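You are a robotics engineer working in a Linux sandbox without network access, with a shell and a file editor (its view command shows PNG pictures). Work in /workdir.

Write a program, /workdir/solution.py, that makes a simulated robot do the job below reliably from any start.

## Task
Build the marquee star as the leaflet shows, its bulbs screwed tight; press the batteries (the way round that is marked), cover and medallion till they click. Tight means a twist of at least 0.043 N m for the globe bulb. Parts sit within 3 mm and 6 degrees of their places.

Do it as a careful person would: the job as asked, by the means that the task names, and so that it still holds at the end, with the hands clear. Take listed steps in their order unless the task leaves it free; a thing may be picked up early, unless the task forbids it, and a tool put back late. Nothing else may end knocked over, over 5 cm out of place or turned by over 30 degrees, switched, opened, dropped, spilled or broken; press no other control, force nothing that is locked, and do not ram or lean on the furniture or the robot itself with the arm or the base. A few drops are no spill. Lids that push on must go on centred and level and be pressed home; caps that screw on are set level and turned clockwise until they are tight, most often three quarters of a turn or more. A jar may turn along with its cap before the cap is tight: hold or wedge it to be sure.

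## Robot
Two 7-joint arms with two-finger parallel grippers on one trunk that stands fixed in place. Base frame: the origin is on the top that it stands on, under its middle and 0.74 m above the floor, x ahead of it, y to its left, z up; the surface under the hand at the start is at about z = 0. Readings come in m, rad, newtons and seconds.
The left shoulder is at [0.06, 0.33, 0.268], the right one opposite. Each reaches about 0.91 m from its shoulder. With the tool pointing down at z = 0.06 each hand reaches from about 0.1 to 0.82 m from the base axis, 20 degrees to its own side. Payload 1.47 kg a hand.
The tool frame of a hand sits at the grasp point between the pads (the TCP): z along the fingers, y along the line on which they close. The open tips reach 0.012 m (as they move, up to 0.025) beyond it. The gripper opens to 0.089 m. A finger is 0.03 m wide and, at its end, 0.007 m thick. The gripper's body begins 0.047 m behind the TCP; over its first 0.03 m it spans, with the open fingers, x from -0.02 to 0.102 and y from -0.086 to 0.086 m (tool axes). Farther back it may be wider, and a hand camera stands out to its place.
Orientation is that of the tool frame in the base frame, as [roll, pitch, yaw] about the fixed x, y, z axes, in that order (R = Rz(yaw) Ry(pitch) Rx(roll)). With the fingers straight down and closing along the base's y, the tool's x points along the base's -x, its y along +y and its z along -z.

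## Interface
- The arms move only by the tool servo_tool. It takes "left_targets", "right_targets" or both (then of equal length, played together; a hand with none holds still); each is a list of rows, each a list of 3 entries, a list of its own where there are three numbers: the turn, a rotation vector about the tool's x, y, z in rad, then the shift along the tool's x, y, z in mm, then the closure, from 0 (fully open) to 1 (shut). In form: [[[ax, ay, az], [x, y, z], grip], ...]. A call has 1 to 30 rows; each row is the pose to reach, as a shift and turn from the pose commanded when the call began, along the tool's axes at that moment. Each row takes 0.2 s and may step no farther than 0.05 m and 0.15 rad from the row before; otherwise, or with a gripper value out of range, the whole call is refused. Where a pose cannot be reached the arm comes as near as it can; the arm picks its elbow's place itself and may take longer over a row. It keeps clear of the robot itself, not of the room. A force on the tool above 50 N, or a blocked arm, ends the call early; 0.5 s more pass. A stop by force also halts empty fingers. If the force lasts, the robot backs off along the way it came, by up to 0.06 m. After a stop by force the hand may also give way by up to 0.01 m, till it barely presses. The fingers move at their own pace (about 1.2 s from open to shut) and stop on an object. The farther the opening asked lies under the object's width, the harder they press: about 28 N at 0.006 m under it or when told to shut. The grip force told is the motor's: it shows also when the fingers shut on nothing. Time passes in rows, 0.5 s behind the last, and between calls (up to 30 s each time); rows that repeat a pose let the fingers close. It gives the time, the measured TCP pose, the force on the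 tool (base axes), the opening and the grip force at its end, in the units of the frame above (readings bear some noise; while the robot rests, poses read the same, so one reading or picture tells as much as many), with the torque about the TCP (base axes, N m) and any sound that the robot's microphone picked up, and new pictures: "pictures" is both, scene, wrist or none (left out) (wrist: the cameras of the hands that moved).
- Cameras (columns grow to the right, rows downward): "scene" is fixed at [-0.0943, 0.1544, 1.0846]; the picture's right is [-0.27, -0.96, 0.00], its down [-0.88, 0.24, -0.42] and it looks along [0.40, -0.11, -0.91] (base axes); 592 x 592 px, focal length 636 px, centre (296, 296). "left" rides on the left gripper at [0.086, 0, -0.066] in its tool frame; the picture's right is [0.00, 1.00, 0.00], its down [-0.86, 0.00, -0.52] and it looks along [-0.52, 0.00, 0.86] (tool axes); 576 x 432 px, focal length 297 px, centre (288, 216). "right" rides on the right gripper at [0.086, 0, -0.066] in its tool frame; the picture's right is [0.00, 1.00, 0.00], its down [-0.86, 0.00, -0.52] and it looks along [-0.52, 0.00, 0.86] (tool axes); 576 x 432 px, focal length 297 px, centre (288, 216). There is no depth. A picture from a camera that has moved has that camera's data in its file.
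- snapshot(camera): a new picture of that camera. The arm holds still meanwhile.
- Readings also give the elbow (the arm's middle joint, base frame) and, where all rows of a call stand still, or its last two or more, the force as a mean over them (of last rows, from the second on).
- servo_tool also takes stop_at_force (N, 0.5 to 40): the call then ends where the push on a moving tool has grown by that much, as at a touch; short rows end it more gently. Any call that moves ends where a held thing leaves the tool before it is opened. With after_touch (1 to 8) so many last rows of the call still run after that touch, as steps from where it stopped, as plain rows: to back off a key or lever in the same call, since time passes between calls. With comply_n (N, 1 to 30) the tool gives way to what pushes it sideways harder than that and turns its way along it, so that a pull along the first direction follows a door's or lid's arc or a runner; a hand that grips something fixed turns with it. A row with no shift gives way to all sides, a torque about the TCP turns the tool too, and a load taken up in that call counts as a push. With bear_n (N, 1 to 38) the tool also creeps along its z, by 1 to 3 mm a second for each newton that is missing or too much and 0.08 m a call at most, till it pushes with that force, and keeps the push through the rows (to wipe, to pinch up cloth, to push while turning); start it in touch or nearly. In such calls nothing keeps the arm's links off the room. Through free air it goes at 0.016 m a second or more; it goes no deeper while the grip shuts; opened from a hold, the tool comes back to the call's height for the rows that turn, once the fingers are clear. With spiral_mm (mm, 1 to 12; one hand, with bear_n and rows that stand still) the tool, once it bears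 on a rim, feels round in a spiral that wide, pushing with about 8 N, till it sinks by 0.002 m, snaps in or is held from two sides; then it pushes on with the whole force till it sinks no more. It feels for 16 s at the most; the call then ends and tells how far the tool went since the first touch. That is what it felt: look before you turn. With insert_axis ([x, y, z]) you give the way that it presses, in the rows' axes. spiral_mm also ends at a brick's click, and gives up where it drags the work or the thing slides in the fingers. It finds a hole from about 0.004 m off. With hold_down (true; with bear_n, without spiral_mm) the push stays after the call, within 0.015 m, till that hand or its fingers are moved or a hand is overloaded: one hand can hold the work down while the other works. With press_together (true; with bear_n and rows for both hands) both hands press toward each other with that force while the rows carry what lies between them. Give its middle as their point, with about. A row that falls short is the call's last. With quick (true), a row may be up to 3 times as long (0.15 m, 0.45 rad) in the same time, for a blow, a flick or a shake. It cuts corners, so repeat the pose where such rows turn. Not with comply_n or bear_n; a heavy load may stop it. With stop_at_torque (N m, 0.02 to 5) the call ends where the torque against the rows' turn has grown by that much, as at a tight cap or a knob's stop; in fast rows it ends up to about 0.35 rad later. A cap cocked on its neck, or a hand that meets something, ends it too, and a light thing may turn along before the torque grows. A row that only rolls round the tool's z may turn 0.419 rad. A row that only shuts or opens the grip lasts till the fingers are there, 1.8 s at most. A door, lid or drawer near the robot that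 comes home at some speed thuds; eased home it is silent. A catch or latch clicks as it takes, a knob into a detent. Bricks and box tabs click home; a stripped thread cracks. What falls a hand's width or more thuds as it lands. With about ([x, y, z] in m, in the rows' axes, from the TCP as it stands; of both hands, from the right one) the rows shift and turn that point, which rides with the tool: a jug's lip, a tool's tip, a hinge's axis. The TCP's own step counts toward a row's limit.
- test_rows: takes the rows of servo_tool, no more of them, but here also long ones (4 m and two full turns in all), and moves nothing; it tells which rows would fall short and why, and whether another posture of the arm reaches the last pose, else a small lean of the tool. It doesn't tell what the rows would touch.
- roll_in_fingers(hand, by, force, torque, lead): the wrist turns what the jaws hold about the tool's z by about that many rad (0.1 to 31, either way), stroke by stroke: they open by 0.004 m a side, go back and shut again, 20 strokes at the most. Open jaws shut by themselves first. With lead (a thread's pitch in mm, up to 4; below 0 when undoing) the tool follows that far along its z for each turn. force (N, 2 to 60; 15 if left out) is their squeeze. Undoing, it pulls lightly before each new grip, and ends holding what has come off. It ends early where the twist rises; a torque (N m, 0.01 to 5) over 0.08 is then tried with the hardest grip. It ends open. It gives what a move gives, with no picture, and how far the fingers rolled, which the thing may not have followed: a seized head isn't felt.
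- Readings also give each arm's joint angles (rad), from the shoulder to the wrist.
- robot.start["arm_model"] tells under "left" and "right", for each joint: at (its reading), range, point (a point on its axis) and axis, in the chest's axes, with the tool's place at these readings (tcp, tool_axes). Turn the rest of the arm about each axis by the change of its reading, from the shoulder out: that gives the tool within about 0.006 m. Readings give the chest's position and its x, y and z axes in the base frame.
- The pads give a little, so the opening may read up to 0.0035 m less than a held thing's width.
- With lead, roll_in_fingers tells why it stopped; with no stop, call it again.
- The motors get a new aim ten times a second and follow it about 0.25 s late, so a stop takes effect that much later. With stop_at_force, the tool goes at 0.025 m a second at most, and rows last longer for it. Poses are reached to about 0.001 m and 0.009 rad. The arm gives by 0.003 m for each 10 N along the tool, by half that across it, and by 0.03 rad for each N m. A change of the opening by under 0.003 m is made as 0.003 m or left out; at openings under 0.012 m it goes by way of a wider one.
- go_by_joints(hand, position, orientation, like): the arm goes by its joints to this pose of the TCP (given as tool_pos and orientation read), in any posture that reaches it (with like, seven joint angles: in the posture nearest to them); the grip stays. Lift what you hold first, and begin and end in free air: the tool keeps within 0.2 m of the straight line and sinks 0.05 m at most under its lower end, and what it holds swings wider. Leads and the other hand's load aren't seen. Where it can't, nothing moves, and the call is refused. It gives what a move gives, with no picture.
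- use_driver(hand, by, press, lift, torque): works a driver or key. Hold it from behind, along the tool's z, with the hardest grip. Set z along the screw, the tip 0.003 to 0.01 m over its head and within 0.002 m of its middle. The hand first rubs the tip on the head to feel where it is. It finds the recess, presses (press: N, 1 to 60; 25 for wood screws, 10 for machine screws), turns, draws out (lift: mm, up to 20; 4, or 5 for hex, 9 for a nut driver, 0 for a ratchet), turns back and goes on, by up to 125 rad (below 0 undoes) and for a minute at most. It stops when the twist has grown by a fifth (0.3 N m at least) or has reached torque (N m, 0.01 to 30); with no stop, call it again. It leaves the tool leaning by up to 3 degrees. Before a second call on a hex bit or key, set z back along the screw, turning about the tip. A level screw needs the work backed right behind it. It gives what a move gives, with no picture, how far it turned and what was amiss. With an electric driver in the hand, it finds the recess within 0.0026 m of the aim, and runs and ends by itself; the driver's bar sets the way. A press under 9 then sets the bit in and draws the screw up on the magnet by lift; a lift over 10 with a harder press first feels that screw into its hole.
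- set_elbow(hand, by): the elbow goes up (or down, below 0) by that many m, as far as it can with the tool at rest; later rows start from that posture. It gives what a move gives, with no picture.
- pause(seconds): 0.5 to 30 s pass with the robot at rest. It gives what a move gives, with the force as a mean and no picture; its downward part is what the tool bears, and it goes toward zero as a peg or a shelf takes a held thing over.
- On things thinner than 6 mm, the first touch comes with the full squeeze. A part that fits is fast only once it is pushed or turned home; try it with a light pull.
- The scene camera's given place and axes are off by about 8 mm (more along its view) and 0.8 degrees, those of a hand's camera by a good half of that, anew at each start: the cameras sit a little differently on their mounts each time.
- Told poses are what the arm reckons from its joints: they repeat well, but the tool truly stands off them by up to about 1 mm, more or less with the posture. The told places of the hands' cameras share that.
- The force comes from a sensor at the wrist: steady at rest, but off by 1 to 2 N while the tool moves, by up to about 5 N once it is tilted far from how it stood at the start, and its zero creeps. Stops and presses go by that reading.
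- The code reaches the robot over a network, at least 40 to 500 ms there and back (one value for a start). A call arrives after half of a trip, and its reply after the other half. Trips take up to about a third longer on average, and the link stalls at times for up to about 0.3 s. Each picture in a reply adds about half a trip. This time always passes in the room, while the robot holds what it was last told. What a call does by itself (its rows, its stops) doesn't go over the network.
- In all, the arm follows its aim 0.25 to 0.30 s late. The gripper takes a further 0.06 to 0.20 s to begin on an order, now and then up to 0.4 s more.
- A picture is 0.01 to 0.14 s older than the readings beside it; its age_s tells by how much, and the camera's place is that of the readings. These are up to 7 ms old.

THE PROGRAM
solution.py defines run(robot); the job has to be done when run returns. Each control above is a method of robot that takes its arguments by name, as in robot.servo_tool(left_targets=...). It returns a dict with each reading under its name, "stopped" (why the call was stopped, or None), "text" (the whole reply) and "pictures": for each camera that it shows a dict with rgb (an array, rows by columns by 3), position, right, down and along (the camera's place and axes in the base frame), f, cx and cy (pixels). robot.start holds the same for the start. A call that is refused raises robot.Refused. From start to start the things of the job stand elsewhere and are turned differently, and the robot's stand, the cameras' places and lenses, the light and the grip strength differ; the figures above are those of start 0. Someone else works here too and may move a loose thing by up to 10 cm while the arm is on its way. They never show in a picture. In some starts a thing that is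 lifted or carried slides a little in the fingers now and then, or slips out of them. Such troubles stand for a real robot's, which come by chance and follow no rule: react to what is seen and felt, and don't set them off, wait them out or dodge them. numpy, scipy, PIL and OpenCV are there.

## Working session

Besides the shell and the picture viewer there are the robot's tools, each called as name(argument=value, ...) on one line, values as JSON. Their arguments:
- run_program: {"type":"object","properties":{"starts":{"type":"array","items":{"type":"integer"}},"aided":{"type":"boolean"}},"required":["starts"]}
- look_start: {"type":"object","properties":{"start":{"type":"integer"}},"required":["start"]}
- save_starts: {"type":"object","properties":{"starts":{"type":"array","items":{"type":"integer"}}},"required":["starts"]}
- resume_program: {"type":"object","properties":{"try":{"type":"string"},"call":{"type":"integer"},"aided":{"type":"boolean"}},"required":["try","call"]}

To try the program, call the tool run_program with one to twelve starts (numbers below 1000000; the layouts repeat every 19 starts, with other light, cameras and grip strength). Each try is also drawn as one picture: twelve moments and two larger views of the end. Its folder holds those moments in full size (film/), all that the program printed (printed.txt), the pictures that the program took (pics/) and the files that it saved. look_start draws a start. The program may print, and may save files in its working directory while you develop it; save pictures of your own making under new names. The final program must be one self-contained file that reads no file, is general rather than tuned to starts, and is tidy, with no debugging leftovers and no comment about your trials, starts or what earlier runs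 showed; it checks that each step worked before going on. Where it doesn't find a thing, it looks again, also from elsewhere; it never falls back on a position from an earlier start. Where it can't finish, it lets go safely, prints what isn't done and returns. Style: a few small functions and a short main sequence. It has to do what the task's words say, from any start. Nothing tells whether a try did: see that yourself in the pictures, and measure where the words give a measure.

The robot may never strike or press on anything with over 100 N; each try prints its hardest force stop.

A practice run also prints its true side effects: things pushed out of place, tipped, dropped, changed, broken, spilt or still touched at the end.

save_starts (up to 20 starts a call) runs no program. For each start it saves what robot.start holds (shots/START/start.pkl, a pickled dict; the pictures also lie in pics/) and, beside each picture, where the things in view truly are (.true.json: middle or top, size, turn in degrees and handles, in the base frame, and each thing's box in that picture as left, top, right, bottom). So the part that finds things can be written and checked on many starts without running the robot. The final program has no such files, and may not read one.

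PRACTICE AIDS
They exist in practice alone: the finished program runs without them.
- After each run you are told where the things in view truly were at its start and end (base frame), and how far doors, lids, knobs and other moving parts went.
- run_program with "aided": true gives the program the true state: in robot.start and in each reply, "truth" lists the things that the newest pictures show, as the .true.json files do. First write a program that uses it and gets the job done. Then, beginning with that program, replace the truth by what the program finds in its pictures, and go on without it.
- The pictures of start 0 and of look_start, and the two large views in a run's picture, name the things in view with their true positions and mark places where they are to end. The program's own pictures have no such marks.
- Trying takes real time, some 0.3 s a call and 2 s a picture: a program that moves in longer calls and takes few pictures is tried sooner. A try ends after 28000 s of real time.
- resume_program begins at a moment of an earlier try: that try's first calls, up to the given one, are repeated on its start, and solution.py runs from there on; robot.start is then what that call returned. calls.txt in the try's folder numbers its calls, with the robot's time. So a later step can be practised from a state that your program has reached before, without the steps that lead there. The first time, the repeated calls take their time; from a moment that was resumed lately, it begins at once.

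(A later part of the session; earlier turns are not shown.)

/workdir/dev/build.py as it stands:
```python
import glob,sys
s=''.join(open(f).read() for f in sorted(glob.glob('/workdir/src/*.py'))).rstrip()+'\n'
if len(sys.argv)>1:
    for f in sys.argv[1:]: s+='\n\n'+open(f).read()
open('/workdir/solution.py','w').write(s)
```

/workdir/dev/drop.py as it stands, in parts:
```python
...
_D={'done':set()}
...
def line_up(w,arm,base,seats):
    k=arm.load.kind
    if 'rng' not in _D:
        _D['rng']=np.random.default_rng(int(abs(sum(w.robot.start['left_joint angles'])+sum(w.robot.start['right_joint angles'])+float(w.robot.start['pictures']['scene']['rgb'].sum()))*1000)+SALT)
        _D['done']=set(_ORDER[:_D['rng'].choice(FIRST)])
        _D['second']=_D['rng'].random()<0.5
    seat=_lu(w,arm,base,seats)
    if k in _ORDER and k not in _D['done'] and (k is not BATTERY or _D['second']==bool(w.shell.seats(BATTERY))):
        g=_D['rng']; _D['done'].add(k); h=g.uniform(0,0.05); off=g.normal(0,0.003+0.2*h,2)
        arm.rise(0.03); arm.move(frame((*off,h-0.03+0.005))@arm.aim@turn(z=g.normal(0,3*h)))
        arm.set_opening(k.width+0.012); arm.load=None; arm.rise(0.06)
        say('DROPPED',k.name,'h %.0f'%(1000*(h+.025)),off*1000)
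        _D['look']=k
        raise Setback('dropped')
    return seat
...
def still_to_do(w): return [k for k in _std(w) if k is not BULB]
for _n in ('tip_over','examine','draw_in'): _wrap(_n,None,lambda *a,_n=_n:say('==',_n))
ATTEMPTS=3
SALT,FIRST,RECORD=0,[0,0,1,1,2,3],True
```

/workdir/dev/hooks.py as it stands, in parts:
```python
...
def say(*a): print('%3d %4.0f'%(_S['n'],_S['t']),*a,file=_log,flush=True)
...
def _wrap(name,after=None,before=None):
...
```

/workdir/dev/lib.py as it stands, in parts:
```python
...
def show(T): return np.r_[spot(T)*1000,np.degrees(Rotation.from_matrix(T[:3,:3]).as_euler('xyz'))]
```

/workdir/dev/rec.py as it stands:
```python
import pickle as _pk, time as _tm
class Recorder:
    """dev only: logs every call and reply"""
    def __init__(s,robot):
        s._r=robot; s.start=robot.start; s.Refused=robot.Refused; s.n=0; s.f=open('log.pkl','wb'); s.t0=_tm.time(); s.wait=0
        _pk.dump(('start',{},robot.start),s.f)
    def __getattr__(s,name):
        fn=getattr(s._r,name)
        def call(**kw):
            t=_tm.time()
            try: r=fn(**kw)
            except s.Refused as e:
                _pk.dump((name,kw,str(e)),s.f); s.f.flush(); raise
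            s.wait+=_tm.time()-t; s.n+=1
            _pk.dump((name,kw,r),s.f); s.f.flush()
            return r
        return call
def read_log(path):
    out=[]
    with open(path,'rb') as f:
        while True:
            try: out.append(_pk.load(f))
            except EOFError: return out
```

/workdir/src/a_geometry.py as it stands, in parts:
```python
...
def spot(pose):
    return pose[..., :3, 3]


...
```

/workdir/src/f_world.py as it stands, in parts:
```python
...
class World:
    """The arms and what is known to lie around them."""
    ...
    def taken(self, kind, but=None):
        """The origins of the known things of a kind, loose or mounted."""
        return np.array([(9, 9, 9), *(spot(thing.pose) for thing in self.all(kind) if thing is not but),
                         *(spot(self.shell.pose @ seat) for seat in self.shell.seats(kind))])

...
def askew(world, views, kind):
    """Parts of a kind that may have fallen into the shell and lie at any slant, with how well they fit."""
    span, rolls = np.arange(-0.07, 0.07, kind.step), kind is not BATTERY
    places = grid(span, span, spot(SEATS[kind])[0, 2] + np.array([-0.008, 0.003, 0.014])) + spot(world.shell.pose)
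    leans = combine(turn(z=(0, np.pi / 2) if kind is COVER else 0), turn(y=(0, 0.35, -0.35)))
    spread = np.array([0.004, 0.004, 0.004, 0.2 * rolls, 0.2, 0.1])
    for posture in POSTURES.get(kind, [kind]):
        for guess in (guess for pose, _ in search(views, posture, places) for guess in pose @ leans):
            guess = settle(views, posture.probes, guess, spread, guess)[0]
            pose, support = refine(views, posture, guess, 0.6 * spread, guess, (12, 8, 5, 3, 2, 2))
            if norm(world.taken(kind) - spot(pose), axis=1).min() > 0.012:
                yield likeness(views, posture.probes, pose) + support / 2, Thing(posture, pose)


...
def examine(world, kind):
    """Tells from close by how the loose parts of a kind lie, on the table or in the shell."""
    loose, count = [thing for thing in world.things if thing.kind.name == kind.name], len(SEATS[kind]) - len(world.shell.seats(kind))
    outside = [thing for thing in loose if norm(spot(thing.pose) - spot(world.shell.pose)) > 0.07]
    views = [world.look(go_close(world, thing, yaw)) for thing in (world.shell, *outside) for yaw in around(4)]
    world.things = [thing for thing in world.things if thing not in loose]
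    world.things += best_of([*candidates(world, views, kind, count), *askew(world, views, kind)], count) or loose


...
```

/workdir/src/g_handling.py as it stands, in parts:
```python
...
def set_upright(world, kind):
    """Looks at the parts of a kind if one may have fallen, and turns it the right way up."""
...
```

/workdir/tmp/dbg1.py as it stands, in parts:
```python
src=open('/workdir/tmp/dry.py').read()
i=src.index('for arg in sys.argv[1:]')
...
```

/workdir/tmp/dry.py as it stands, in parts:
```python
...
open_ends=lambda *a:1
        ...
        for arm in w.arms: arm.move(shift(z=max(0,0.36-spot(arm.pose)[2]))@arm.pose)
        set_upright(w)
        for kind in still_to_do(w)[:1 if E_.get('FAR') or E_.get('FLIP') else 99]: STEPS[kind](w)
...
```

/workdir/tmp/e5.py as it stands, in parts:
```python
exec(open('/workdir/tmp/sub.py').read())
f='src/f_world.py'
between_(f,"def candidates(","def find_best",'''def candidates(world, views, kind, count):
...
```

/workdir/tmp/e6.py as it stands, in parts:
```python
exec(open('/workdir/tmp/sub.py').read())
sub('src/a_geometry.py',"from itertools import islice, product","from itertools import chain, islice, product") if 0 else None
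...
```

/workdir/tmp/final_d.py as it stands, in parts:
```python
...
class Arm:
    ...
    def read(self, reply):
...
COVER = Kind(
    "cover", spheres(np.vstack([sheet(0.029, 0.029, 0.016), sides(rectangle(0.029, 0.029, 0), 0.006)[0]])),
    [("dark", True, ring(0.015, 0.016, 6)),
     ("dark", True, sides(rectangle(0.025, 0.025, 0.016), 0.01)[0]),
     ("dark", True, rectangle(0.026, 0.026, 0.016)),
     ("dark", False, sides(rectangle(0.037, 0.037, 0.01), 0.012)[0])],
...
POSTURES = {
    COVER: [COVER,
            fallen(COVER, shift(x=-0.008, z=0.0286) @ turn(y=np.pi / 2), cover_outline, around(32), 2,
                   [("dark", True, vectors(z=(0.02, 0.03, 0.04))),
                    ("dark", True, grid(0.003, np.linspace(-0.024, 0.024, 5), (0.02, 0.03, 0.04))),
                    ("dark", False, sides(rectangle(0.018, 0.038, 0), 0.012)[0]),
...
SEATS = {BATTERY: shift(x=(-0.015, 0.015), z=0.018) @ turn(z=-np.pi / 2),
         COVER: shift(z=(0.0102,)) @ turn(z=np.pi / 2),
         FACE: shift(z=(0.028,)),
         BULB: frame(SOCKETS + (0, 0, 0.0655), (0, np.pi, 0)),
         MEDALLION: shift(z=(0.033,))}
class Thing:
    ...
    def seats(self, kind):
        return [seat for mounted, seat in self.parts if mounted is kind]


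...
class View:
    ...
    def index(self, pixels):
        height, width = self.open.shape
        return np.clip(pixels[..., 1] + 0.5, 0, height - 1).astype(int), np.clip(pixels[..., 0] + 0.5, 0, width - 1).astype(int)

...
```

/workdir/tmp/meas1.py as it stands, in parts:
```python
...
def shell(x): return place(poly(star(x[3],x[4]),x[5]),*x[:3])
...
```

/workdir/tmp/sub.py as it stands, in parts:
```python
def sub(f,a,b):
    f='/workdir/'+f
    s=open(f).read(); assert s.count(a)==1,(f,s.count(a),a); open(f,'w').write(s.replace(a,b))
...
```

```bash
cd /workdir && export OMP_NUM_THREADS=1 OPENBLAS_NUM_THREADS=1 && cat > tmp/e.py <<'E'
exec(open('/workdir/tmp/sub.py').read())
sub('src/f_world.py','''            if norm(world.taken(kind) - spot(pose), axis=1).min() > 0.012:
                yield''','''            mounted = norm(world.taken(kind) - spot(pose), axis=1).min() < 0.012
            if not mounted and (posture is not COVER or open_ends(views, pose) > 0):
                yield''')
sub('src/f_world.py','''    loose, count = [thing for thing in world.things if thing.kind.name == kind.name], len(SEATS[kind]) - len(world.shell.seats(kind))
''','''    loose = [thing for thing in world.things if thing.kind.name == kind.name]
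    count = len(SEATS[kind]) - len(world.shell.seats(kind))
''')
sub('tmp/dry.py','set_upright(w)','set_upright(w,still_to_do(w)[0])')
sub('dev/drop.py','''ATTEMPTS=3
SALT,FIRST,RECORD=0,[0,0,1,1,2,3],True''','''ATTEMPTS=3
class Abort(Exception): pass
_lk=World.look
def _look(s,arm):
    if _S['n']>_D.get('at',9999)+330: raise Abort()
    return _lk(s,arm)
World.look=_look
_mt=mount
def mount(w,p,s):
    _mt(w,p,s); _D.pop('at',None)
def _ex(r,b,w,k): say('EXAMINED',[(t.kind.name,POSTURES.get(k,[k]).index(t.kind),show(t.pose).round().tolist()) for t in w.things if t.kind.name==k.name],'TRUTH',[((np.array(t['centre'])*1000).round().tolist(),t['yaw'],t['tilt']) for t in _S['truth'] if t['name']==NAMES[k.name]])
_wrap('examine',_ex)
SALT,FIRST,RECORD=0,[0,0,1,1,2,3],False''')
sub('dev/drop.py',"_D['look']=k","_D['look']=k; _D['at']=_S['n']")
E
python tmp/e.py && (timeout 280 python tmp/dry.py 0 3 7:1 11:2 & (FLIP=c2 timeout 250 python tmp/dry.py 1:1 4:2; FLIP=m2 timeout 200 python tmp/dry.py 2:1 5:2); wait) 2>&1 | cut -c1-400
```

```text
1:1 OK 6s 61 [ 237.1 -504.1  167.] COr52[1.4+1.1] >38 @39,3 COl27[0.6+2.4] >63 @42,39 COl0[0.0+0.1] >0 | 
4:2 OK 4s 59 [ 122.1 -145.1  113.] COr29[6.2+2.4] >61 @36,27 COl61[1.7+0.7] >29 @48,36 COl14[0.3+0.5] >14 | 
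2:1 OK 8s 56 [ 83.1 -82.1  91.] MEr52[1.3+1.2] >38 @42,-21 MEr27[0.5+2.6] >63 @54,-15 MEr0[0.1+0.9] >0 | 
5:2 OK 9s 54 [181.1 111.1 162.] MEr52[1.4+1.2] >38 @30,-24 MEl38[1.3+1.8] >52 @21,-12 MEl0[0.1+1.2] >0 | 
0 OK 36s 516 BAr0[1.2+0.1] >0 | BAl0[1.2+0.6] >0 | COl0[0.1+0.0] >0 | FAl0[0.0+0.0] >0 | BUl37[0.9+0.8] >31 BUr0[0.0+0.1] .6 | BUr37[0.8+0.9] >33 BUr0[0.0+0.1] .6 | BUr37[0.9+1.0] >36 BUr0[0.0+0.1] .6 | BUr46[1.9+0.5] >23 BUr0[0.0+0.1] .6 | SHIFT3.5 SHIFT5.6 BUr29*[2.2+0.8] >24 @30,-27 BUl63[2.0+1.6] >31 BUr0[0.0+0.2] .6 | MEr0[0.1+0.3] >0 | 
3 OK 31s 540 BAl0[1.2+0.1] >0 | BAl0[1.2+0.7] >0 | COr14[0.3+0.4] >14 | FAr29[0.9+0.9] >29 | BUr37[0.9+0.8] >34 BUl0[0.0+0.0] .6 | BUl37[0.8+0.9] >34 BUl0[0.6+0.0] .6 | BUr29[0.6+0.9] >35 BUl0[0.0+0.0] .6 | SHIFT3.5 BUr0[2.5+0.1] >6 @36,-6 BUr46[1.1+0.8] >31 BUl0[0.0+0.1] .6 | SHIFT3.5 BUr29[0.7+1.6] >22 @36,-6 BUr46[1.1+0.7] >31 BUl0[0.0+0.1] .6 | MEl14[0.3+0.3] >14 | 
7:1 OK 40s 570 BAl0[1.2+0.0] >0 | BAl0[1.2+0.8] >0 | COr0[4.1+0.2] >0 | FAl0[0.3+0.1] >0 | BUr29[0.7+1.3] >43 BUr0[0.0+0.1] .6 | BUl46[1.3+0.7] >28 BUl0[0.0+0.0] .7 | SHIFT3.5 BUl0[0.0+0.1] >1 @48,9 BUr37[0.9+1.1] >40 BUr0[0.0+0.2] .6 | SHIFT3.5 BUr14[1.5+0.4] >16 @54,-15 BUl29[0.8+1.6] >48 BUl0[0.0+0.0] .7 | SHIFT3.5 BUr14[0.5+0.3] >14 @57,-27 BUr29[0.7+1.6] >48 BUr0[0.0+0.8] .6 | MEr0[0.0+0.4] >
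11:2 OK 85s 537 BAl31*[2.6+0.9] >31 | BAr0[1.2+0.8] >0 | COl0[0.5+0.4] >0 | FAl0[0.4+0.4] >0 | BUr46[1.1+0.5] >22 BUr0[0.0+0.1] .7 | BUl29[1.5+1.2] >40 BUl0[0.0+0.0] .7 | BUr46[1.2+0.7] >28 BUr0[0.0+0.1] .7 | NT1.7+0.6 NT2.5+0.1 BUl37[0.9+0.9] >33 BUl0[0.0+0.3] .7 | BUl46[1.7+0.6] NT1.7+0.6 NT1.7+0.6 NT1.7+0.6 NT1.7+0.6 NT1.7+0.6 >26 BUl0[0.0+2.0] .7 | MEl0[0.1+0.5] >0 | 
```

```bash
cd /workdir && python dev/build.py dev/hooks.py dev/drop.py
```

```text
(no output)
```

run_program(starts=[0,1,2,3,4,5,6,7,8,9,10,11], aided=true)

```text
start 0: the program ran to its end; ended at 498 s after 296 calls; force stops 0; side effects: none; picture: runs/035_start0/film.png
truly, at the start (base frame, m): star shell middle [0.345, 0.17, 0.021], turned -90.0 degrees; star face middle [0.335, 0.465, 0.01], turned -175.0 degrees; battery middle [0.171, -0.027, 0.011], turned -110.0 degrees; battery middle [0.215, -0.043, 0.011], turned 70.0 degrees; battery cover middle [0.249, -0.186, 0.008], turned 22.0 degrees; globe bulb middle [0.477, -0.29, 0.016], turned -126.0 degrees; globe bulb middle [0.108, -0.165, 0.016], turned -127.0 degrees; globe bulb middle [0.29, -0.367, 0.016], turned -95.0 degrees; globe bulb middle [0.381, 0.025, 0.022], turned 111.0 degrees; globe bulb middle [0.175, -0.326, 0.016], turned -114.0 degrees; medallion middle [0.597, -0.133, 0.013], turned 59.0 degrees; leaflet middle [0.632, 0.203, 0.133], turned -83.0 degrees; bulb holder middle [0.382, -0.105, 0.01], turned -90.0 degrees; battery rest middle [0.193, -0.035, 0.004], turned -110.0 degrees
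truly, at the end (base frame, m): star shell middle [0.346, 0.168, 0.021], turned -89.0 degrees; star face middle [0.323, 0.161, 0.038], turned 127.0 degrees; globe bulb middle [0.477, -0.29, 0.016], turned -126.0 degrees; globe bulb middle [0.108, -0.165, 0.016], turned -127.0 degrees; globe bulb middle [0.29, -0.367, 0.016], turned -95.0 degrees; globe bulb middle [0.387, 0.017, 0.022], turned 108.0 degrees; globe bulb middle [0.175, -0.326, 0.016], turned -114.0 degrees; medallion middle [0.333, 0.168, 0.044], turned 96.0 degrees; battery rest middle [0.193, -0.035, 0.004], turned -110.0 degrees; leaflet middle [0.632, 0.203, 0.133], turned -83.0 degrees; bulb holder middle [0.382, -0.105, 0.01], turned -90.0 degrees
Setback: dropped
Not done: nothing

start 1: the program ran to its end; ended at 480 s after 302 calls; force stops 0; side effects: none; picture: runs/035_start1/film.png
truly, at the start (base frame, m): star shell middle [0.296, -0.151, 0.021], turned -91.0 degrees; star face middle [0.213, 0.129, 0.01], turned -97.0 degrees; battery middle [0.218, -0.355, 0.011], turned -88.0 degrees; battery middle [0.264, -0.353, 0.011], turned 92.0 degrees; battery cover middle [0.207, -0.472, 0.008], turned -132.0 degrees; globe bulb middle [0.498, -0.33, 0.016], turned -107.0 degrees; globe bulb middle [0.214, -0.641, 0.016], turned -72.0 degrees; globe bulb middle [0.522, -0.465, 0.016], turned 122.0 degrees; globe bulb middle [0.412, -0.372, 0.036], turned -90.0 degrees; globe bulb middle [0.517, -0.41, 0.016], turned -157.0 degrees; medallion middle [0.324, -0.552, 0.013], turned 28.0 degrees; leaflet middle [0.555, -0.021, 0.133], turned -87.0 degrees; bulb holder middle [0.382, -0.405, 0.01], turned -90.0 degrees; battery rest middle [0.241, -0.354, 0.004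], turned -88.0 degrees; zero-shaped numeral middle [0.25, -1.057, 0.008], turned -85.0 degrees
truly, at the end (base frame, m): star shell middle [0.296, -0.151, 0.021], turned -91.0 degrees; star face middle [0.274, -0.158, 0.038], turned 125.0 degrees; globe bulb middle [0.498, -0.33, 0.016], turned -107.0 degrees; globe bulb middle [0.214, -0.641, 0.016], turned -72.0 degrees; globe bulb middle [0.522, -0.465, 0.016], turned 122.0 degrees; globe bulb middle [0.412, -0.372, 0.036], turned -90.0 degrees; medallion middle [0.284, -0.151, 0.044], turned 36.0 degrees; battery rest middle [0.242, -0.354, 0.004], turned -88.0 degrees; leaflet middle [0.555, -0.021, 0.133], turned -87.0 degrees; bulb holder middle [0.382, -0.405, 0.01], turned -90.0 degrees
Setback: dropped
Not done: nothing

start 2: the program ran to its end; ended at 739 s after 492 calls; force stops 0; side effects: none; picture: runs/035_start2/film.png
truly, at the start (base frame, m): star shell middle [0.292, 0.251, 0.021], turned 9.0 degrees; star face middle [0.233, 0.551, 0.01], turned -164.0 degrees; battery middle [0.178, 0.024, 0.011], turned -81.0 degrees; battery middle [0.223, 0.031, 0.011], turned 99.0 degrees; battery cover middle [0.204, -0.095, 0.008], turned -33.0 degrees; globe bulb middle [0.211, -0.189, 0.016], turned -31.0 degrees; globe bulb middle [0.027, 0.133, 0.016], turned 129.0 degrees; globe bulb middle [0.322, -0.278, 0.016], turned 3.0 degrees; globe bulb middle [0.445, -0.11, 0.016], turned -74.0 degrees; globe bulb middle [0.083, -0.183, 0.016], turned 95.0 degrees; medallion middle [0.098, -0.11, 0.013], turned 156.0 degrees; bulb holder middle [0.332, -0.055, 0.01], turned -90.0 degrees; leaflet middle [0.588, 0.318, 0.133], turned -88.0 degrees; battery rest middle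 [0.201, 0.028, 0.004], turned -81.0 degrees
truly, at the end (base frame, m): star shell middle [0.292, 0.252, 0.021], turned 9.0 degrees; star face middle [0.288, 0.229, 0.038], turned 153.0 degrees; globe bulb middle [0.211, -0.189, 0.016], turned -31.0 degrees; globe bulb middle [0.027, 0.133, 0.016], turned 129.0 degrees; globe bulb middle [0.081, -0.183, 0.016], turned 113.0 degrees; medallion middle [0.294, 0.24, 0.044], turned -55.0 degrees; battery rest middle [0.2, 0.027, 0.004], turned -81.0 degrees; leaflet middle [0.588, 0.318, 0.133], turned -88.0 degrees; bulb holder middle [0.332, -0.055, 0.01], turned -90.0 degrees
Setback: dropped
Setback: dropped
Setback: dropped
Not done: nothing

start 3: the program ran to its end; ended at 715 s after 487 calls; force stops 0; side effects: none; picture: runs/035_start3/film.png
truly, at the start (base frame, m): star shell middle [0.521, 0.087, 0.021], turned -77.0 degrees; star face middle [0.826, -0.015, 0.01], turned 0.0 degrees; battery middle [0.271, 0.076, 0.011], turned 177.0 degrees; battery middle [0.268, 0.03, 0.011], turned -3.0 degrees; battery cover middle [0.148, 0.173, 0.008], turned -80.0 degrees; globe bulb middle [0.031, 0.118, 0.016], turned -120.0 degrees; globe bulb middle [0.324, 0.187, 0.016], turned -87.0 degrees; globe bulb middle [0.192, 0.001, 0.022], turned 94.0 degrees; globe bulb middle [0.441, -0.111, 0.016], turned 178.0 degrees; globe bulb middle [0.279, -0.214, 0.016], turned -74.0 degrees; medallion middle [0.188, -0.239, 0.013], turned 67.0 degrees; leaflet middle [0.581, -0.303, 0.133], turned -176.0 degrees; battery rest middle [0.27, 0.053, 0.004], turned 177.0 degrees; bulb holder middle [0.182, -0.074, 0.01], turned 176.0 degrees
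truly, at the end (base frame, m): star shell middle [0.521, 0.089, 0.021], turned -77.0 degrees; star face middle [0.51, 0.098, 0.038], turned -5.0 degrees; globe bulb middle [0.031, 0.118, 0.016], turned -120.0 degrees; globe bulb middle [0.324, 0.187, 0.016], turned -87.0 degrees; globe bulb middle [0.192, 0.001, 0.022], turned 94.0 degrees; globe bulb middle [0.441, -0.111, 0.016], turned 178.0 degrees; globe bulb middle [0.279, -0.214, 0.016], turned -74.0 degrees; medallion middle [0.509, 0.086, 0.044], turned 136.0 degrees; battery rest middle [0.27, 0.052, 0.004], turned 177.0 degrees; bulb holder middle [0.182, -0.074, 0.01], turned 176.0 degrees; leaflet middle [0.581, -0.303, 0.133], turned -176.0 degrees
Setback: dropped
Setback: dropped
Setback: dropped
Not done: nothing

start 4: the program ran to its end; ended at 578 s after 318 calls; force stops 0; side effects: none; picture: runs/035_start4/film.png
truly, at the start (base frame, m): star shell middle [0.197, 0.135, 0.021], turned 177.0 degrees; star face middle [0.314, 0.448, 0.01], turned -72.0 degrees; battery middle [0.146, -0.045, 0.011], turned -100.0 degrees; battery middle [0.191, -0.053, 0.011], turned 80.0 degrees; battery cover middle [0.144, -0.162, 0.008], turned -57.0 degrees; globe bulb middle [0.375, 0.048, 0.016], turned 115.0 degrees; globe bulb middle [0.495, -0.269, 0.016], turned -87.0 degrees; globe bulb middle [0.167, -0.283, 0.016], turned 150.0 degrees; globe bulb middle [0.245, -0.076, 0.016], turned 140.0 degrees; globe bulb middle [0.406, -0.338, 0.016], turned 146.0 degrees; medallion middle [0.019, -0.184, 0.013], turned 90.0 degrees; leaflet middle [0.589, 0.049, 0.133], turned -94.0 degrees; bulb holder middle [0.332, -0.155, 0.01], turned -90.0 degrees; battery rest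 middle [0.168, -0.049, 0.004], turned -100.0 degrees
truly, at the end (base frame, m): star shell middle [0.196, 0.134, 0.021], turned 177.0 degrees; star face middle [0.203, 0.156, 0.038], turned -39.0 degrees; globe bulb middle [0.495, -0.269, 0.016], turned -87.0 degrees; globe bulb middle [0.167, -0.283, 0.016], turned 150.0 degrees; globe bulb middle [0.245, -0.076, 0.016], turned 140.0 degrees; globe bulb middle [0.406, -0.338, 0.016], turned 146.0 degrees; medallion middle [0.196, 0.147, 0.044], turned 15.0 degrees; battery rest middle [0.167, -0.049, 0.004], turned -100.0 degrees; bulb holder middle [0.332, -0.155, 0.01], turned -90.0 degrees; leaflet middle [0.589, 0.049, 0.133], turned -94.0 degrees
Setback: dropped
Not done: nothing

start 5: the program ran to its end; ended at 889 s after 581 calls; force stops 0; side effects: none; picture: runs/035_start5/film.png
truly, at the start (base frame, m): star shell middle [0.307, 0.229, 0.021], turned -105.0 degrees; star face middle [0.26, 0.598, 0.01], turned -114.0 degrees; battery middle [0.176, -0.024, 0.011], turned -57.0 degrees; battery middle [0.214, 0.002, 0.011], turned 123.0 degrees; battery cover middle [0.057, 0.195, 0.008], turned -103.0 degrees; globe bulb middle [0.337, -0.308, 0.016], turned 17.0 degrees; globe bulb middle [0.431, -0.124, 0.016], turned -134.0 degrees; globe bulb middle [0.456, -0.205, 0.016], turned 63.0 degrees; globe bulb middle [0.192, -0.236, 0.016], turned -85.0 degrees; globe bulb middle [0.108, -0.124, 0.016], turned -158.0 degrees; medallion middle [0.087, -0.009, 0.013], turned -12.0 degrees; leaflet middle [0.582, 0.245, 0.133], turned -87.0 degrees; bulb holder middle [0.332, -0.055, 0.01], turned -90.0 degrees; battery rest middle [0.195, -0.011, 0.004], turned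 -57.0 degrees
truly, at the end (base frame, m): star shell middle [0.307, 0.228, 0.021], turned -105.0 degrees; star face middle [0.307, 0.228, 0.038], turned -105.0 degrees; globe bulb middle [0.337, -0.308, 0.016], turned 17.0 degrees; globe bulb middle [0.431, -0.124, 0.016], turned -134.0 degrees; globe bulb middle [0.456, -0.205, 0.016], turned 63.0 degrees; globe bulb middle [0.192, -0.236, 0.016], turned -85.0 degrees; globe bulb middle [0.108, -0.124, 0.016], turned -158.0 degrees; medallion middle [0.295, 0.231, 0.044], turned 142.0 degrees; leaflet middle [0.582, 0.245, 0.133], turned -87.0 degrees; battery rest middle [0.196, -0.011, 0.004], turned -57.0 degrees; bulb holder middle [0.332, -0.055, 0.01], turned -90.0 degrees
Setback: dropped
Setback: dropped
Setback: dropped
Setback: dropped
Not done: nothing

start 6: the program ran to its end; ended at 453 s after 266 calls; force stops 0; side effects: none; picture: runs/035_start6/film.png
truly, at the start (base frame, m): star shell middle [0.348, 0.161, 0.021], turned -90.0 degrees; star face middle [0.291, 0.487, 0.01], turned -176.0 degrees; battery middle [0.163, -0.042, 0.011], turned -95.0 degrees; battery middle [0.209, -0.046, 0.011], turned 85.0 degrees; battery cover middle [0.155, 0.156, 0.008], turned -123.0 degrees; globe bulb middle [0.352, -0.273, 0.017], turned -172.0 degrees; globe bulb middle [0.145, 0.046, 0.016], turned -64.0 degrees; globe bulb middle [0.491, -0.168, 0.016], turned -179.0 degrees; globe bulb middle [0.497, 0.022, 0.017], turned -99.0 degrees; globe bulb middle [0.139, -0.154, 0.016], turned 176.0 degrees; medallion middle [0.531, -0.099, 0.013], turned -16.0 degrees; bulb holder middle [0.382, -0.105, 0.01], turned -90.0 degrees; leaflet middle [0.636, 0.267, 0.133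], turned -92.0 degrees; battery rest middle [0.186, -0.044, 0.004], turned -95.0 degrees
truly, at the end (base frame, m): star shell middle [0.348, 0.16, 0.021], turned -90.0 degrees; star face middle [0.291, 0.487, 0.01], turned -176.0 degrees; battery middle [0.35, 0.16, 0.013], turned -90.0 degrees; battery middle [0.32, 0.16, 0.013], turned -90.0 degrees; battery cover middle [0.38, 0.139, 0.034], turned -105.0 degrees; globe bulb middle [0.352, -0.273, 0.017], turned -172.0 degrees; globe bulb middle [0.145, 0.046, 0.016], turned -64.0 degrees; globe bulb middle [0.491, -0.168, 0.016], turned -179.0 degrees; globe bulb middle [0.497, 0.022, 0.017], turned -99.0 degrees; globe bulb middle [0.139, -0.154, 0.016], turned 176.0 degrees; medallion middle [0.531, -0.099, 0.013], turned -16.0 degrees; battery rest middle [0.187, -0.044, 0.004], turned -95.0 degrees; bulb holder middle [0.382, -0.105, 0.01], turned -90.0 degrees; leaflet middle [0.636, 0.267, 0.133], turned -92.0 degrees
Setback: dropped
Setback: a part is missing
Setback: a part is missing
Not done: cover, face, medallion

start 7: the program ran to its end; ended at 635 s after 398 calls; force stops 0; side effects: none; picture: runs/035_start7/film.png
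truly, at the start (base frame, m): star shell middle [0.357, 0.241, 0.021], turned -87.0 degrees; star face middle [0.236, 0.533, 0.01], turned 1.0 degrees; battery middle [0.242, 0.055, 0.011], turned -95.0 degrees; battery middle [0.288, 0.051, 0.011], turned 85.0 degrees; battery cover middle [0.098, 0.056, 0.008], turned -24.0 degrees; globe bulb middle [0.137, 0.185, 0.016], turned -90.0 degrees; globe bulb middle [0.242, -0.072, 0.016], turned -10.0 degrees; globe bulb middle [0.294, -0.228, 0.016], turned -54.0 degrees; globe bulb middle [0.537, -0.046, 0.016], turned -11.0 degrees; globe bulb middle [0.098, -0.074, 0.016], turned 73.0 degrees; medallion middle [0.382, -0.272, 0.013], turned -123.0 degrees; leaflet middle [0.63, 0.23, 0.133], turned -85.0 degrees; bulb holder middle [0.382, -0.055, 0.01], turned -90.0 degrees; battery rest middle [0.265, 0.053, 0.004], turned -95.0 degrees
truly, at the end (base frame, m): star shell middle [0.358, 0.242, 0.021], turned -87.0 degrees; star face middle [0.357, 0.243, 0.038], turned -87.0 degrees; globe bulb middle [0.137, 0.185, 0.016], turned -90.0 degrees; globe bulb middle [0.242, -0.072, 0.016], turned -10.0 degrees; globe bulb middle [0.294, -0.228, 0.016], turned -54.0 degrees; globe bulb middle [0.537, -0.046, 0.016], turned -11.0 degrees; globe bulb middle [0.098, -0.074, 0.016], turned 73.0 degrees; medallion middle [0.345, 0.242, 0.044], turned -165.0 degrees; battery rest middle [0.265, 0.053, 0.004], turned -95.0 degrees; leaflet middle [0.63, 0.23, 0.133], turned -85.0 degrees; bulb holder middle [0.382, -0.055, 0.01], turned -90.0 degrees
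Setback: dropped
Setback: dropped
Not done: nothing

start 8: the program ran to its end; ended at 869 s after 537 calls; force stops 0; side effects: none; picture: runs/035_start8/film.png
truly, at the start (base frame, m): star shell middle [0.353, 0.176, 0.021], turned -89.0 degrees; star face middle [0.314, 0.512, 0.01], turned -4.0 degrees; battery middle [0.169, -0.04, 0.011], turned -125.0 degrees; battery middle [0.207, -0.066, 0.011], turned 55.0 degrees; battery cover middle [0.124, -0.181, 0.008], turned -92.0 degrees; globe bulb middle [0.563, -0.082, 0.016], turned 118.0 degrees; globe bulb middle [0.445, 0.003, 0.017], turned 77.0 degrees; globe bulb middle [0.45, -0.136, 0.016], turned -92.0 degrees; globe bulb middle [0.315, -0.301, 0.016], turned -45.0 degrees; medallion middle [0.107, 0.16, 0.013], turned -151.0 degrees; bulb holder middle [0.369, -0.103, 0.01], turned -93.0 degrees; leaflet middle [0.641, 0.181, 0.133], turned -85.0 degrees; battery rest middle [0.188, -0.053, 0.004], turned -125.0 degrees
truly, at the end (base frame, m): star shell middle [0.354, 0.177, 0.021], turned -88.0 degrees; star face middle [0.345, 0.188, 0.038], turned -16.0 degrees; globe bulb middle [0.563, -0.082, 0.016], turned 118.0 degrees; globe bulb middle [0.445, 0.003, 0.017], turned 77.0 degrees; globe bulb middle [0.315, -0.301, 0.016], turned -45.0 degrees; medallion middle [0.342, 0.177, 0.044], turned -2.0 degrees; leaflet middle [0.641, 0.181, 0.133], turned -85.0 degrees; battery rest middle [0.189, -0.053, 0.004], turned -125.0 degrees; bulb holder middle [0.369, -0.103, 0.01], turned -93.0 degrees
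Setback: dropped
Setback: the cover is not where it was
Setback: dropped
Setback: dropped
Not done: nothing

start 9: the program ran to its end; ended at 421 s after 264 calls; force stops 0; side effects: none; picture: runs/035_start9/film.png
truly, at the start (base frame, m): star shell middle [0.34, 0.068, 0.021], turned -86.0 degrees; star face middle [0.333, 0.393, 0.01], turned -84.0 degrees; battery middle [0.23, -0.173, 0.011], turned -98.0 degrees; battery middle [0.276, -0.18, 0.011], turned 82.0 degrees; battery cover middle [0.515, -0.226, 0.008], turned -106.0 degrees; globe bulb middle [0.352, -0.139, 0.036], turned -90.0 degrees; globe bulb middle [0.303, -0.275, 0.022], turned -162.0 degrees; globe bulb middle [0.452, -0.109, 0.016], turned 70.0 degrees; medallion middle [0.456, -0.356, 0.013], turned -37.0 degrees; leaflet middle [0.63, 0.055, 0.133], turned -89.0 degrees; bulb holder middle [0.382, -0.205, 0.01], turned -90.0 degrees; battery rest middle [0.253, -0.177, 0.004], turned -98.0 degrees
truly, at the end (base frame, m): star shell middle [0.34, 0.068, 0.021], turned -86.0 degrees; star face middle [0.333, 0.393, 0.01], turned -84.0 degrees; battery middle [0.312, 0.066, 0.013], turned -85.0 degrees; battery middle [0.342, 0.068, 0.013], turned -86.0 degrees; battery cover middle [0.325, 0.057, 0.023], turned -84.0 degrees; globe bulb middle [0.352, -0.139, 0.036], turned -90.0 degrees; globe bulb middle [0.303, -0.275, 0.022], turned -162.0 degrees; globe bulb middle [0.032, -0.137, 0.016], turned 168.0 degrees; globe bulb middle [0.103, 0.007, 0.016], turned 113.0 degrees; globe bulb middle [0.452, -0.109, 0.016], turned 70.0 degrees; medallion middle [0.456, -0.356, 0.013], turned -37.0 degrees; battery rest middle [0.254, -0.177, 0.004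], turned -99.0 degrees; leaflet middle [0.63, 0.055, 0.133], turned -89.0 degrees; bulb holder middle [0.382, -0.205, 0.01], turned -90.0 degrees
Setback: dropped
Setback: can't get a look at the cover
Setback: can't get a look at the cover
Not done: cover, face, medallion

start 10: the program ran to its end; ended at 464 s after 280 calls; force stops 0; side effects: none; picture: runs/035_start10/film.png
truly, at the start (base frame, m): star shell middle [0.314, 0.177, 0.021], turned -90.0 degrees; star face middle [0.388, 0.489, 0.01], turned 97.0 degrees; battery middle [0.218, -0.045, 0.011], turned -92.0 degrees; battery middle [0.264, -0.047, 0.011], turned 88.0 degrees; battery cover middle [0.247, -0.24, 0.008], turned 117.0 degrees; globe bulb middle [0.305, -0.022, 0.023], turned 95.0 degrees; globe bulb middle [0.091, -0.098, 0.016], turned -108.0 degrees; globe bulb middle [0.11, 0.046, 0.016], turned -167.0 degrees; globe bulb middle [0.502, -0.17, 0.016], turned -63.0 degrees; globe bulb middle [0.373, -0.219, 0.016], turned -171.0 degrees; medallion middle [0.236, -0.127, 0.013], turned -173.0 degrees; bulb holder middle [0.382, -0.105, 0.01], turned -90.0 degrees; leaflet middle [0.634, 0.233, 0.133], turned -88.0 degrees; battery rest middle [0.241, -0.046, 0.004], turned -92.0 degrees
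truly, at the end (base frame, m): star shell middle [0.314, 0.176, 0.021], turned -90.0 degrees; star face middle [0.388, 0.489, 0.01], turned 97.0 degrees; battery middle [0.286, 0.177, 0.013], turned -90.0 degrees; battery middle [0.316, 0.176, 0.013], turned -89.0 degrees; battery cover middle [0.261, 0.15, 0.034], turned -77.0 degrees; globe bulb middle [0.302, -0.021, 0.02], turned 94.0 degrees; globe bulb middle [0.091, -0.098, 0.016], turned -108.0 degrees; globe bulb middle [0.11, 0.046, 0.016], turned -167.0 degrees; globe bulb middle [0.502, -0.17, 0.016], turned -63.0 degrees; globe bulb middle [0.373, -0.219, 0.016], turned -171.0 degrees; medallion middle [0.236, -0.127, 0.013], turned -173.0 degrees; battery rest middle [0.236, -0.047, 0.004], turned -91.0 degrees; bulb holder middle [0.382, -0.105, 0.01], turned -90.0 degrees; leaflet middle [0.634, 0.233, 0.133], turned -88.0 degrees
Setback: dropped
Setback: a part is missing
Setback: a part is missing
Not done: cover, face, medallion

start 11: the program ran to its end; ended at 724 s after 430 calls; force stops 0; side effects: none; picture: runs/035_start11/film.png
truly, at the start (base frame, m): star shell middle [0.314, 0.229, 0.021], turned -86.0 degrees; star face middle [0.216, 0.535, 0.01], turned 96.0 degrees; battery middle [0.116, 0.022, 0.011], turned -108.0 degrees; battery middle [0.16, 0.008, 0.011], turned 72.0 degrees; battery cover middle [0.052, -0.123, 0.008], turned 60.0 degrees; globe bulb middle [0.119, 0.111, 0.016], turned 1.0 degrees; globe bulb middle [0.44, 0.012, 0.016], turned -87.0 degrees; globe bulb middle [0.225, -0.125, 0.016], turned -85.0 degrees; globe bulb middle [0.33, -0.257, 0.016], turned 178.0 degrees; globe bulb middle [0.144, -0.209, 0.016], turned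 26.0 degrees; medallion middle [0.23, -0.175, 0.013], turned -1.0 degrees; leaflet middle [0.591, 0.252, 0.133], turned -93.0 degrees; bulb holder middle [0.332, -0.055, 0.01], turned -90.0 degrees; battery rest middle [0.138, 0.015, 0.004], turned -108.0 degrees
truly, at the end (base frame, m): star shell middle [0.314, 0.229, 0.021], turned -86.0 degrees; star face middle [0.316, 0.227, 0.052], turned -111.0 degrees; globe bulb middle [0.119, 0.111, 0.016], turned 1.0 degrees; globe bulb middle [0.44, 0.012, 0.016], turned -87.0 degrees; globe bulb middle [0.223, -0.126, 0.016], turned -103.0 degrees; medallion middle [0.42, 0.12, 0.013], turned -85.0 degrees; leaflet middle [0.591, 0.252, 0.133], turned -93.0 degrees; bulb holder middle [0.332, -0.055, 0.01], turned -90.0 degrees; battery rest middle [0.137, 0.015, 0.004], turned -108.0 degrees
Setback: dropped
Setback: the left hand did not get there: stopped in row 10 (left hand): the force on the tool changed by as much as was asked; the commanded pose now lies on the row's line, as far along as the tool got
Setback: the left hand did not get there: stopped in row 11 (left hand): the force on the tool changed by as much as was asked; the commanded pose now lies on the row's line, as far along as the tool got
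Not done: medallion
```

```bash
cd /workdir && for s in 0 1 2 3 4 5 6 7 8 9 10 11; do echo "--- $s"; grep -E "DROPPED|EXAMINED|MOUNTED|SETBACK|NO GRIP|CRASH|END" runs/035_start$s/dev.txt | cut -c1-230; done
```

```text
--- 0
 84  139 MOUNTED battery
114  183 MOUNTED battery
148  231 MOUNTED cover
171  264 MOUNTED face
196  300 DROPPED medallion h 28 [ 1.5 -2.2]
196  300 SETBACK in fit_medallion : dropped
257  410 EXAMINED [('medallion', 0, [332.0, 170.0, 40.0, 7.0, 8.0, -0.0])] TRUTH [([334.0, 169.0, 52.0], -102.0, 10)]
293  494 MOUNTED medallion
296  498 END real 892 cpu 78
--- 1
 88  142 MOUNTED battery
118  186 MOUNTED battery
159  249 MOUNTED cover
182  280 MOUNTED face
204  311 DROPPED medallion h 49 [ 6.2 -7.6]
204  311 SETBACK in fit_medallion : dropped
265  418 EXAMINED [('medallion', 0, [293.0, -166.0, 41.0, 24.0, 15.0, 5.0])] TRUTH [([296.0, -170.0, 52.0], 110.0, 29)]
298  476 MOUNTED medallion
301  480 END real 788 cpu 75
--- 2
 87  127 MOUNTED battery
117  165 MOUNTED battery
156  207 DROPPED cover h 38 [13.6  0.4]
156  207 SETBACK in fit_cover : dropped
215  311 EXAMINED [('cover', 0, [303.0, 239.0, 15.0, 8.0, -12.0, 10.0])] TRUTH [([302.0, 237.0, 23.0], 10.0, 14)]
266  397 MOUNTED cover
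293  432 DROPPED face h 40 [-19.   13.5]
293  432 SETBACK in fit_face : dropped
352  524 EXAMINED [('face', 0, [276.0, 252.0, 42.0, -0.0, -0.0, 25.0])] TRUTH [([264.0, 254.0, 52.0], 79.0, 0)]
374  558 MOUNTED face
400  595 DROPPED medallion h 30 [-7.2 -4.2]
400  595 SETBACK in fit_medallion : dropped
458  687 EXAMINED [('medallion', 0, [287.0, 240.0, 42.0, -2.0, -31.0, 1.0])] TRUTH [([280.0, 240.0, 53.0], 98.0, 32)]
489  734 MOUNTED medallion
492  739 END real 1148 cpu 168
--- 3
 84  125 MOUNTED battery
114  162 MOUNTED battery
147  202 DROPPED cover h 73 [ 2.  -5.2]
147  202 SETBACK in fit_cover : dropped
212  305 EXAMINED [('cover', 0, [505.0, 71.0, 15.0, -8.0, 13.0, 93.0])] TRUTH [([504.0, 72.0, 23.0], -87.0, 15)]
245  370 MOUNTED cover
278  406 DROPPED face h 49 [-6.8 -6.7]
278  406 SETBACK in fit_face : dropped
346  509 EXAMINED [('face', 0, [500.0, 78.0, 42.0, 0.0, -0.0, 11.0])] TRUTH [([490.0, 83.0, 52.0], 65.0, 0)]
368  539 MOUNTED face
390  568 DROPPED medallion h 29 [6.2 2.1]
390  568 SETBACK in fit_medallion : dropped
452  662 EXAMINED [('medallion', 0, [511.0, 84.0, 42.0, 3.0, 33.0, 0.0])] TRUTH [([519.0, 84.0, 53.0], 117.0, 33)]
484  710 MOUNTED medallion
487  715 END real 1121 cpu 168
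--- 4
 85  156 MOUNTED battery
115  202 MOUNTED battery
157  272 MOUNTED cover
190  332 MOUNTED face
214  375 DROPPED medallion h 52 [-4.2  7.2]
214  375 SETBACK in fit_medallion : dropped
272  486 EXAMINED [('medallion', 0, [188.0, 156.0, 42.0, -20.0, -24.0, 4.0])] TRUTH [([183.0, 159.0, 53.0], 20.0, 31)]
315  572 MOUNTED medallion
318  578 END real 919 cpu 94
--- 5
 80  116 DROPPED battery h 63 [-4.  -6.4]
 80  116 SETBACK in fit_battery : dropped
152  230 EXAMINED [('battery', 0, [215.0, 2.0, 11.0, 0.0, 0.0, 123.0]), ('battery', 0, [281.0, 237.0, 20.0, 0.0, -4.0, -110.0])] TRUTH [([280.0, 236.0, 20.0], -110.0, 11), ([215.0, 2.0, 11.0], 123.0, 9)]
181  280 MOUNTED battery
211  314 MOUNTED battery
244  362 DROPPED cover h 40 [-4.2 -1.5]
244  362 SETBACK in fit_cover : dropped
304  464 EXAMINED [('cover', 0, [289.0, 235.0, 14.0, -17.0, -0.0, 74.0])] TRUTH [([287.0, 234.0, 22.0], 74.0, 17)]
355  545 MOUNTED cover
381  577 DROPPED face h 70 [-4.8 -8. ]
381  577 SETBACK in fit_face : dropped
439  666 EXAMINED [('face', 0, [290.0, 225.0, 43.0, 0.0, -0.0, 67.0])] TRUTH [([280.0, 218.0, 52.0], 121.0, 0)]
461  699 MOUNTED face
483  727 DROPPED medallion h 47 [ 4.8 -4.6]
483  727 SETBACK in fit_medallion : dropped
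543  823 EXAMINED [('medallion', 0, [304.0, 223.0, 42.0, 23.0, 21.0, 3.0])] TRUTH [([308.0, 217.0, 52.0], -83.0, 31)]
578  885 MOUNTED medallion
581  889 END real 1343 cpu 216
--- 6
 84  123 MOUNTED battery
114  164 MOUNTED battery
145  205 DROPPED cover h 64 [10.4 -7.1]
145  205 SETBACK in fit_cover : dropped
207  314 EXAMINED [] TRUTH [([380.0, 139.0, 34.0], -105.0, 109)]
207  314 SETBACK in fit_cover : a part is missing
265  432 EXAMINED [] TRUTH [([380.0, 139.0, 34.0], -105.0, 109)]
265  432 SETBACK in fit_cover : a part is missing
266  453 END real 816 cpu 150
--- 7
 84  123 MOUNTED battery
114  165 MOUNTED battery
166  270 MOUNTED cover
189  300 DROPPED face h 68 [-2.2 -7.1]
189  300 SETBACK in fit_face : dropped
247  394 EXAMINED [('face', 0, [342.0, 234.0, 42.0, -0.0, 0.0, 64.0])] TRUTH [([334.0, 242.0, 52.0], 45.0, 0)]
269  426 MOUNTED face
294  462 DROPPED medallion h 63 [-8.1  1.4]
294  462 SETBACK in fit_medallion : dropped
355  559 EXAMINED [('medallion', 0, [338.0, 242.0, 42.0, -4.0, -31.0, 2.0])] TRUTH [([331.0, 242.0, 53.0], -46.0, 32)]
391  630 MOUNTED medallion
394  635 END real 1019 cpu 110
--- 8
 84  128 MOUNTED battery
114  169 MOUNTED battery
141  204 DROPPED cover h 74 [32.7 -6.6]
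141  204 SETBACK in fit_cover : dropped
199  300 EXAMINED [('cover', 0, [358.0, 176.0, 0.0, 0.0, 0.0, 1.0])] TRUTH [([370.0, 177.0, 29.0], 109.0, 23)]
211  336 SETBACK in inspect : the cover is not where it was
268  434 EXAMINED [('cover', 0, [373.0, 175.0, 21.0, -12.0, 19.0, 109.0])] TRUTH [([370.0, 177.0, 29.0], 109.0, 23)]
305  505 MOUNTED cover
334  546 DROPPED face h 71 [-12.   -5.8]
334  546 SETBACK in fit_face : dropped
393  639 EXAMINED [('face', 0, [330.0, 171.0, 42.0, -0.0, -0.0, 14.0])] TRUTH [([322.0, 161.0, 52.0], 140.0, 0)]
415  675 MOUNTED face
441  713 DROPPED medallion h 38 [  4. -10.]
441  713 SETBACK in fit_medallion : dropped
502  815 EXAMINED [('medallion', 0, [352.0, 173.0, 42.0, 12.0, 28.0, 4.0])] TRUTH [([357.0, 171.0, 53.0], 121.0, 32)]
533  865 MOUNTED medallion
536  869 END real 1295 cpu 228
--- 9
 84  129 MOUNTED battery
114  171 MOUNTED battery
145  207 DROPPED cover h 40 [ -2.7 -11.6]
145  207 SETBACK in fit_cover : dropped
205  314 SETBACK in examine : can't get a look at the cover
263  418 SETBACK in examine : can't get a look at the cover
264  421 END real 748 cpu 118
--- 10
 84  125 MOUNTED battery
117  167 MOUNTED battery
155  212 DROPPED cover h 54 [ -6.4 -14.7]
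155  212 SETBACK in fit_cover : dropped
214  314 EXAMINED [] TRUTH [([261.0, 150.0, 34.0], -77.0, 101)]
214  314 SETBACK in fit_cover : a part is missing
279  444 EXAMINED [] TRUTH [([261.0, 150.0, 34.0], -77.0, 101)]
279  444 SETBACK in fit_cover : a part is missing
280  464 END real 881 cpu 160
--- 11
121  254 MOUNTED battery
151  292 MOUNTED battery
191  345 MOUNTED cover
214  376 MOUNTED face
236  407 DROPPED medallion h 31 [ 3.3 -0. ]
236  407 SETBACK in fit_medallion : dropped
295  509 EXAMINED [('medallion', 0, [302.0, 227.0, 40.0, -3.0, 10.0, 0.0])] TRUTH [([304.0, 229.0, 52.0], 95.0, 11)]
316  546 SETBACK in fit_medallion : the left hand did not get there: stopped in row 10 (left hand): the force on the tool changed by as much as was asked; the commanded pose now lies on the row's line, as far along as the tool got
397  678 EXAMINED [('medallion', 0, [419.0, 121.0, 0.0, 0.0, 0.0, -0.0])] TRUTH [([419.0, 121.0, 13.0], -41.0, 0)]
414  707 SETBACK in fit_medallion : the left hand did not get there: stopped in row 11 (left hand): the force on the tool changed by as much as was asked; the commanded pose now lies on the row's line, as far along as the tool got
422  724 END real 1034 cpu 120
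```

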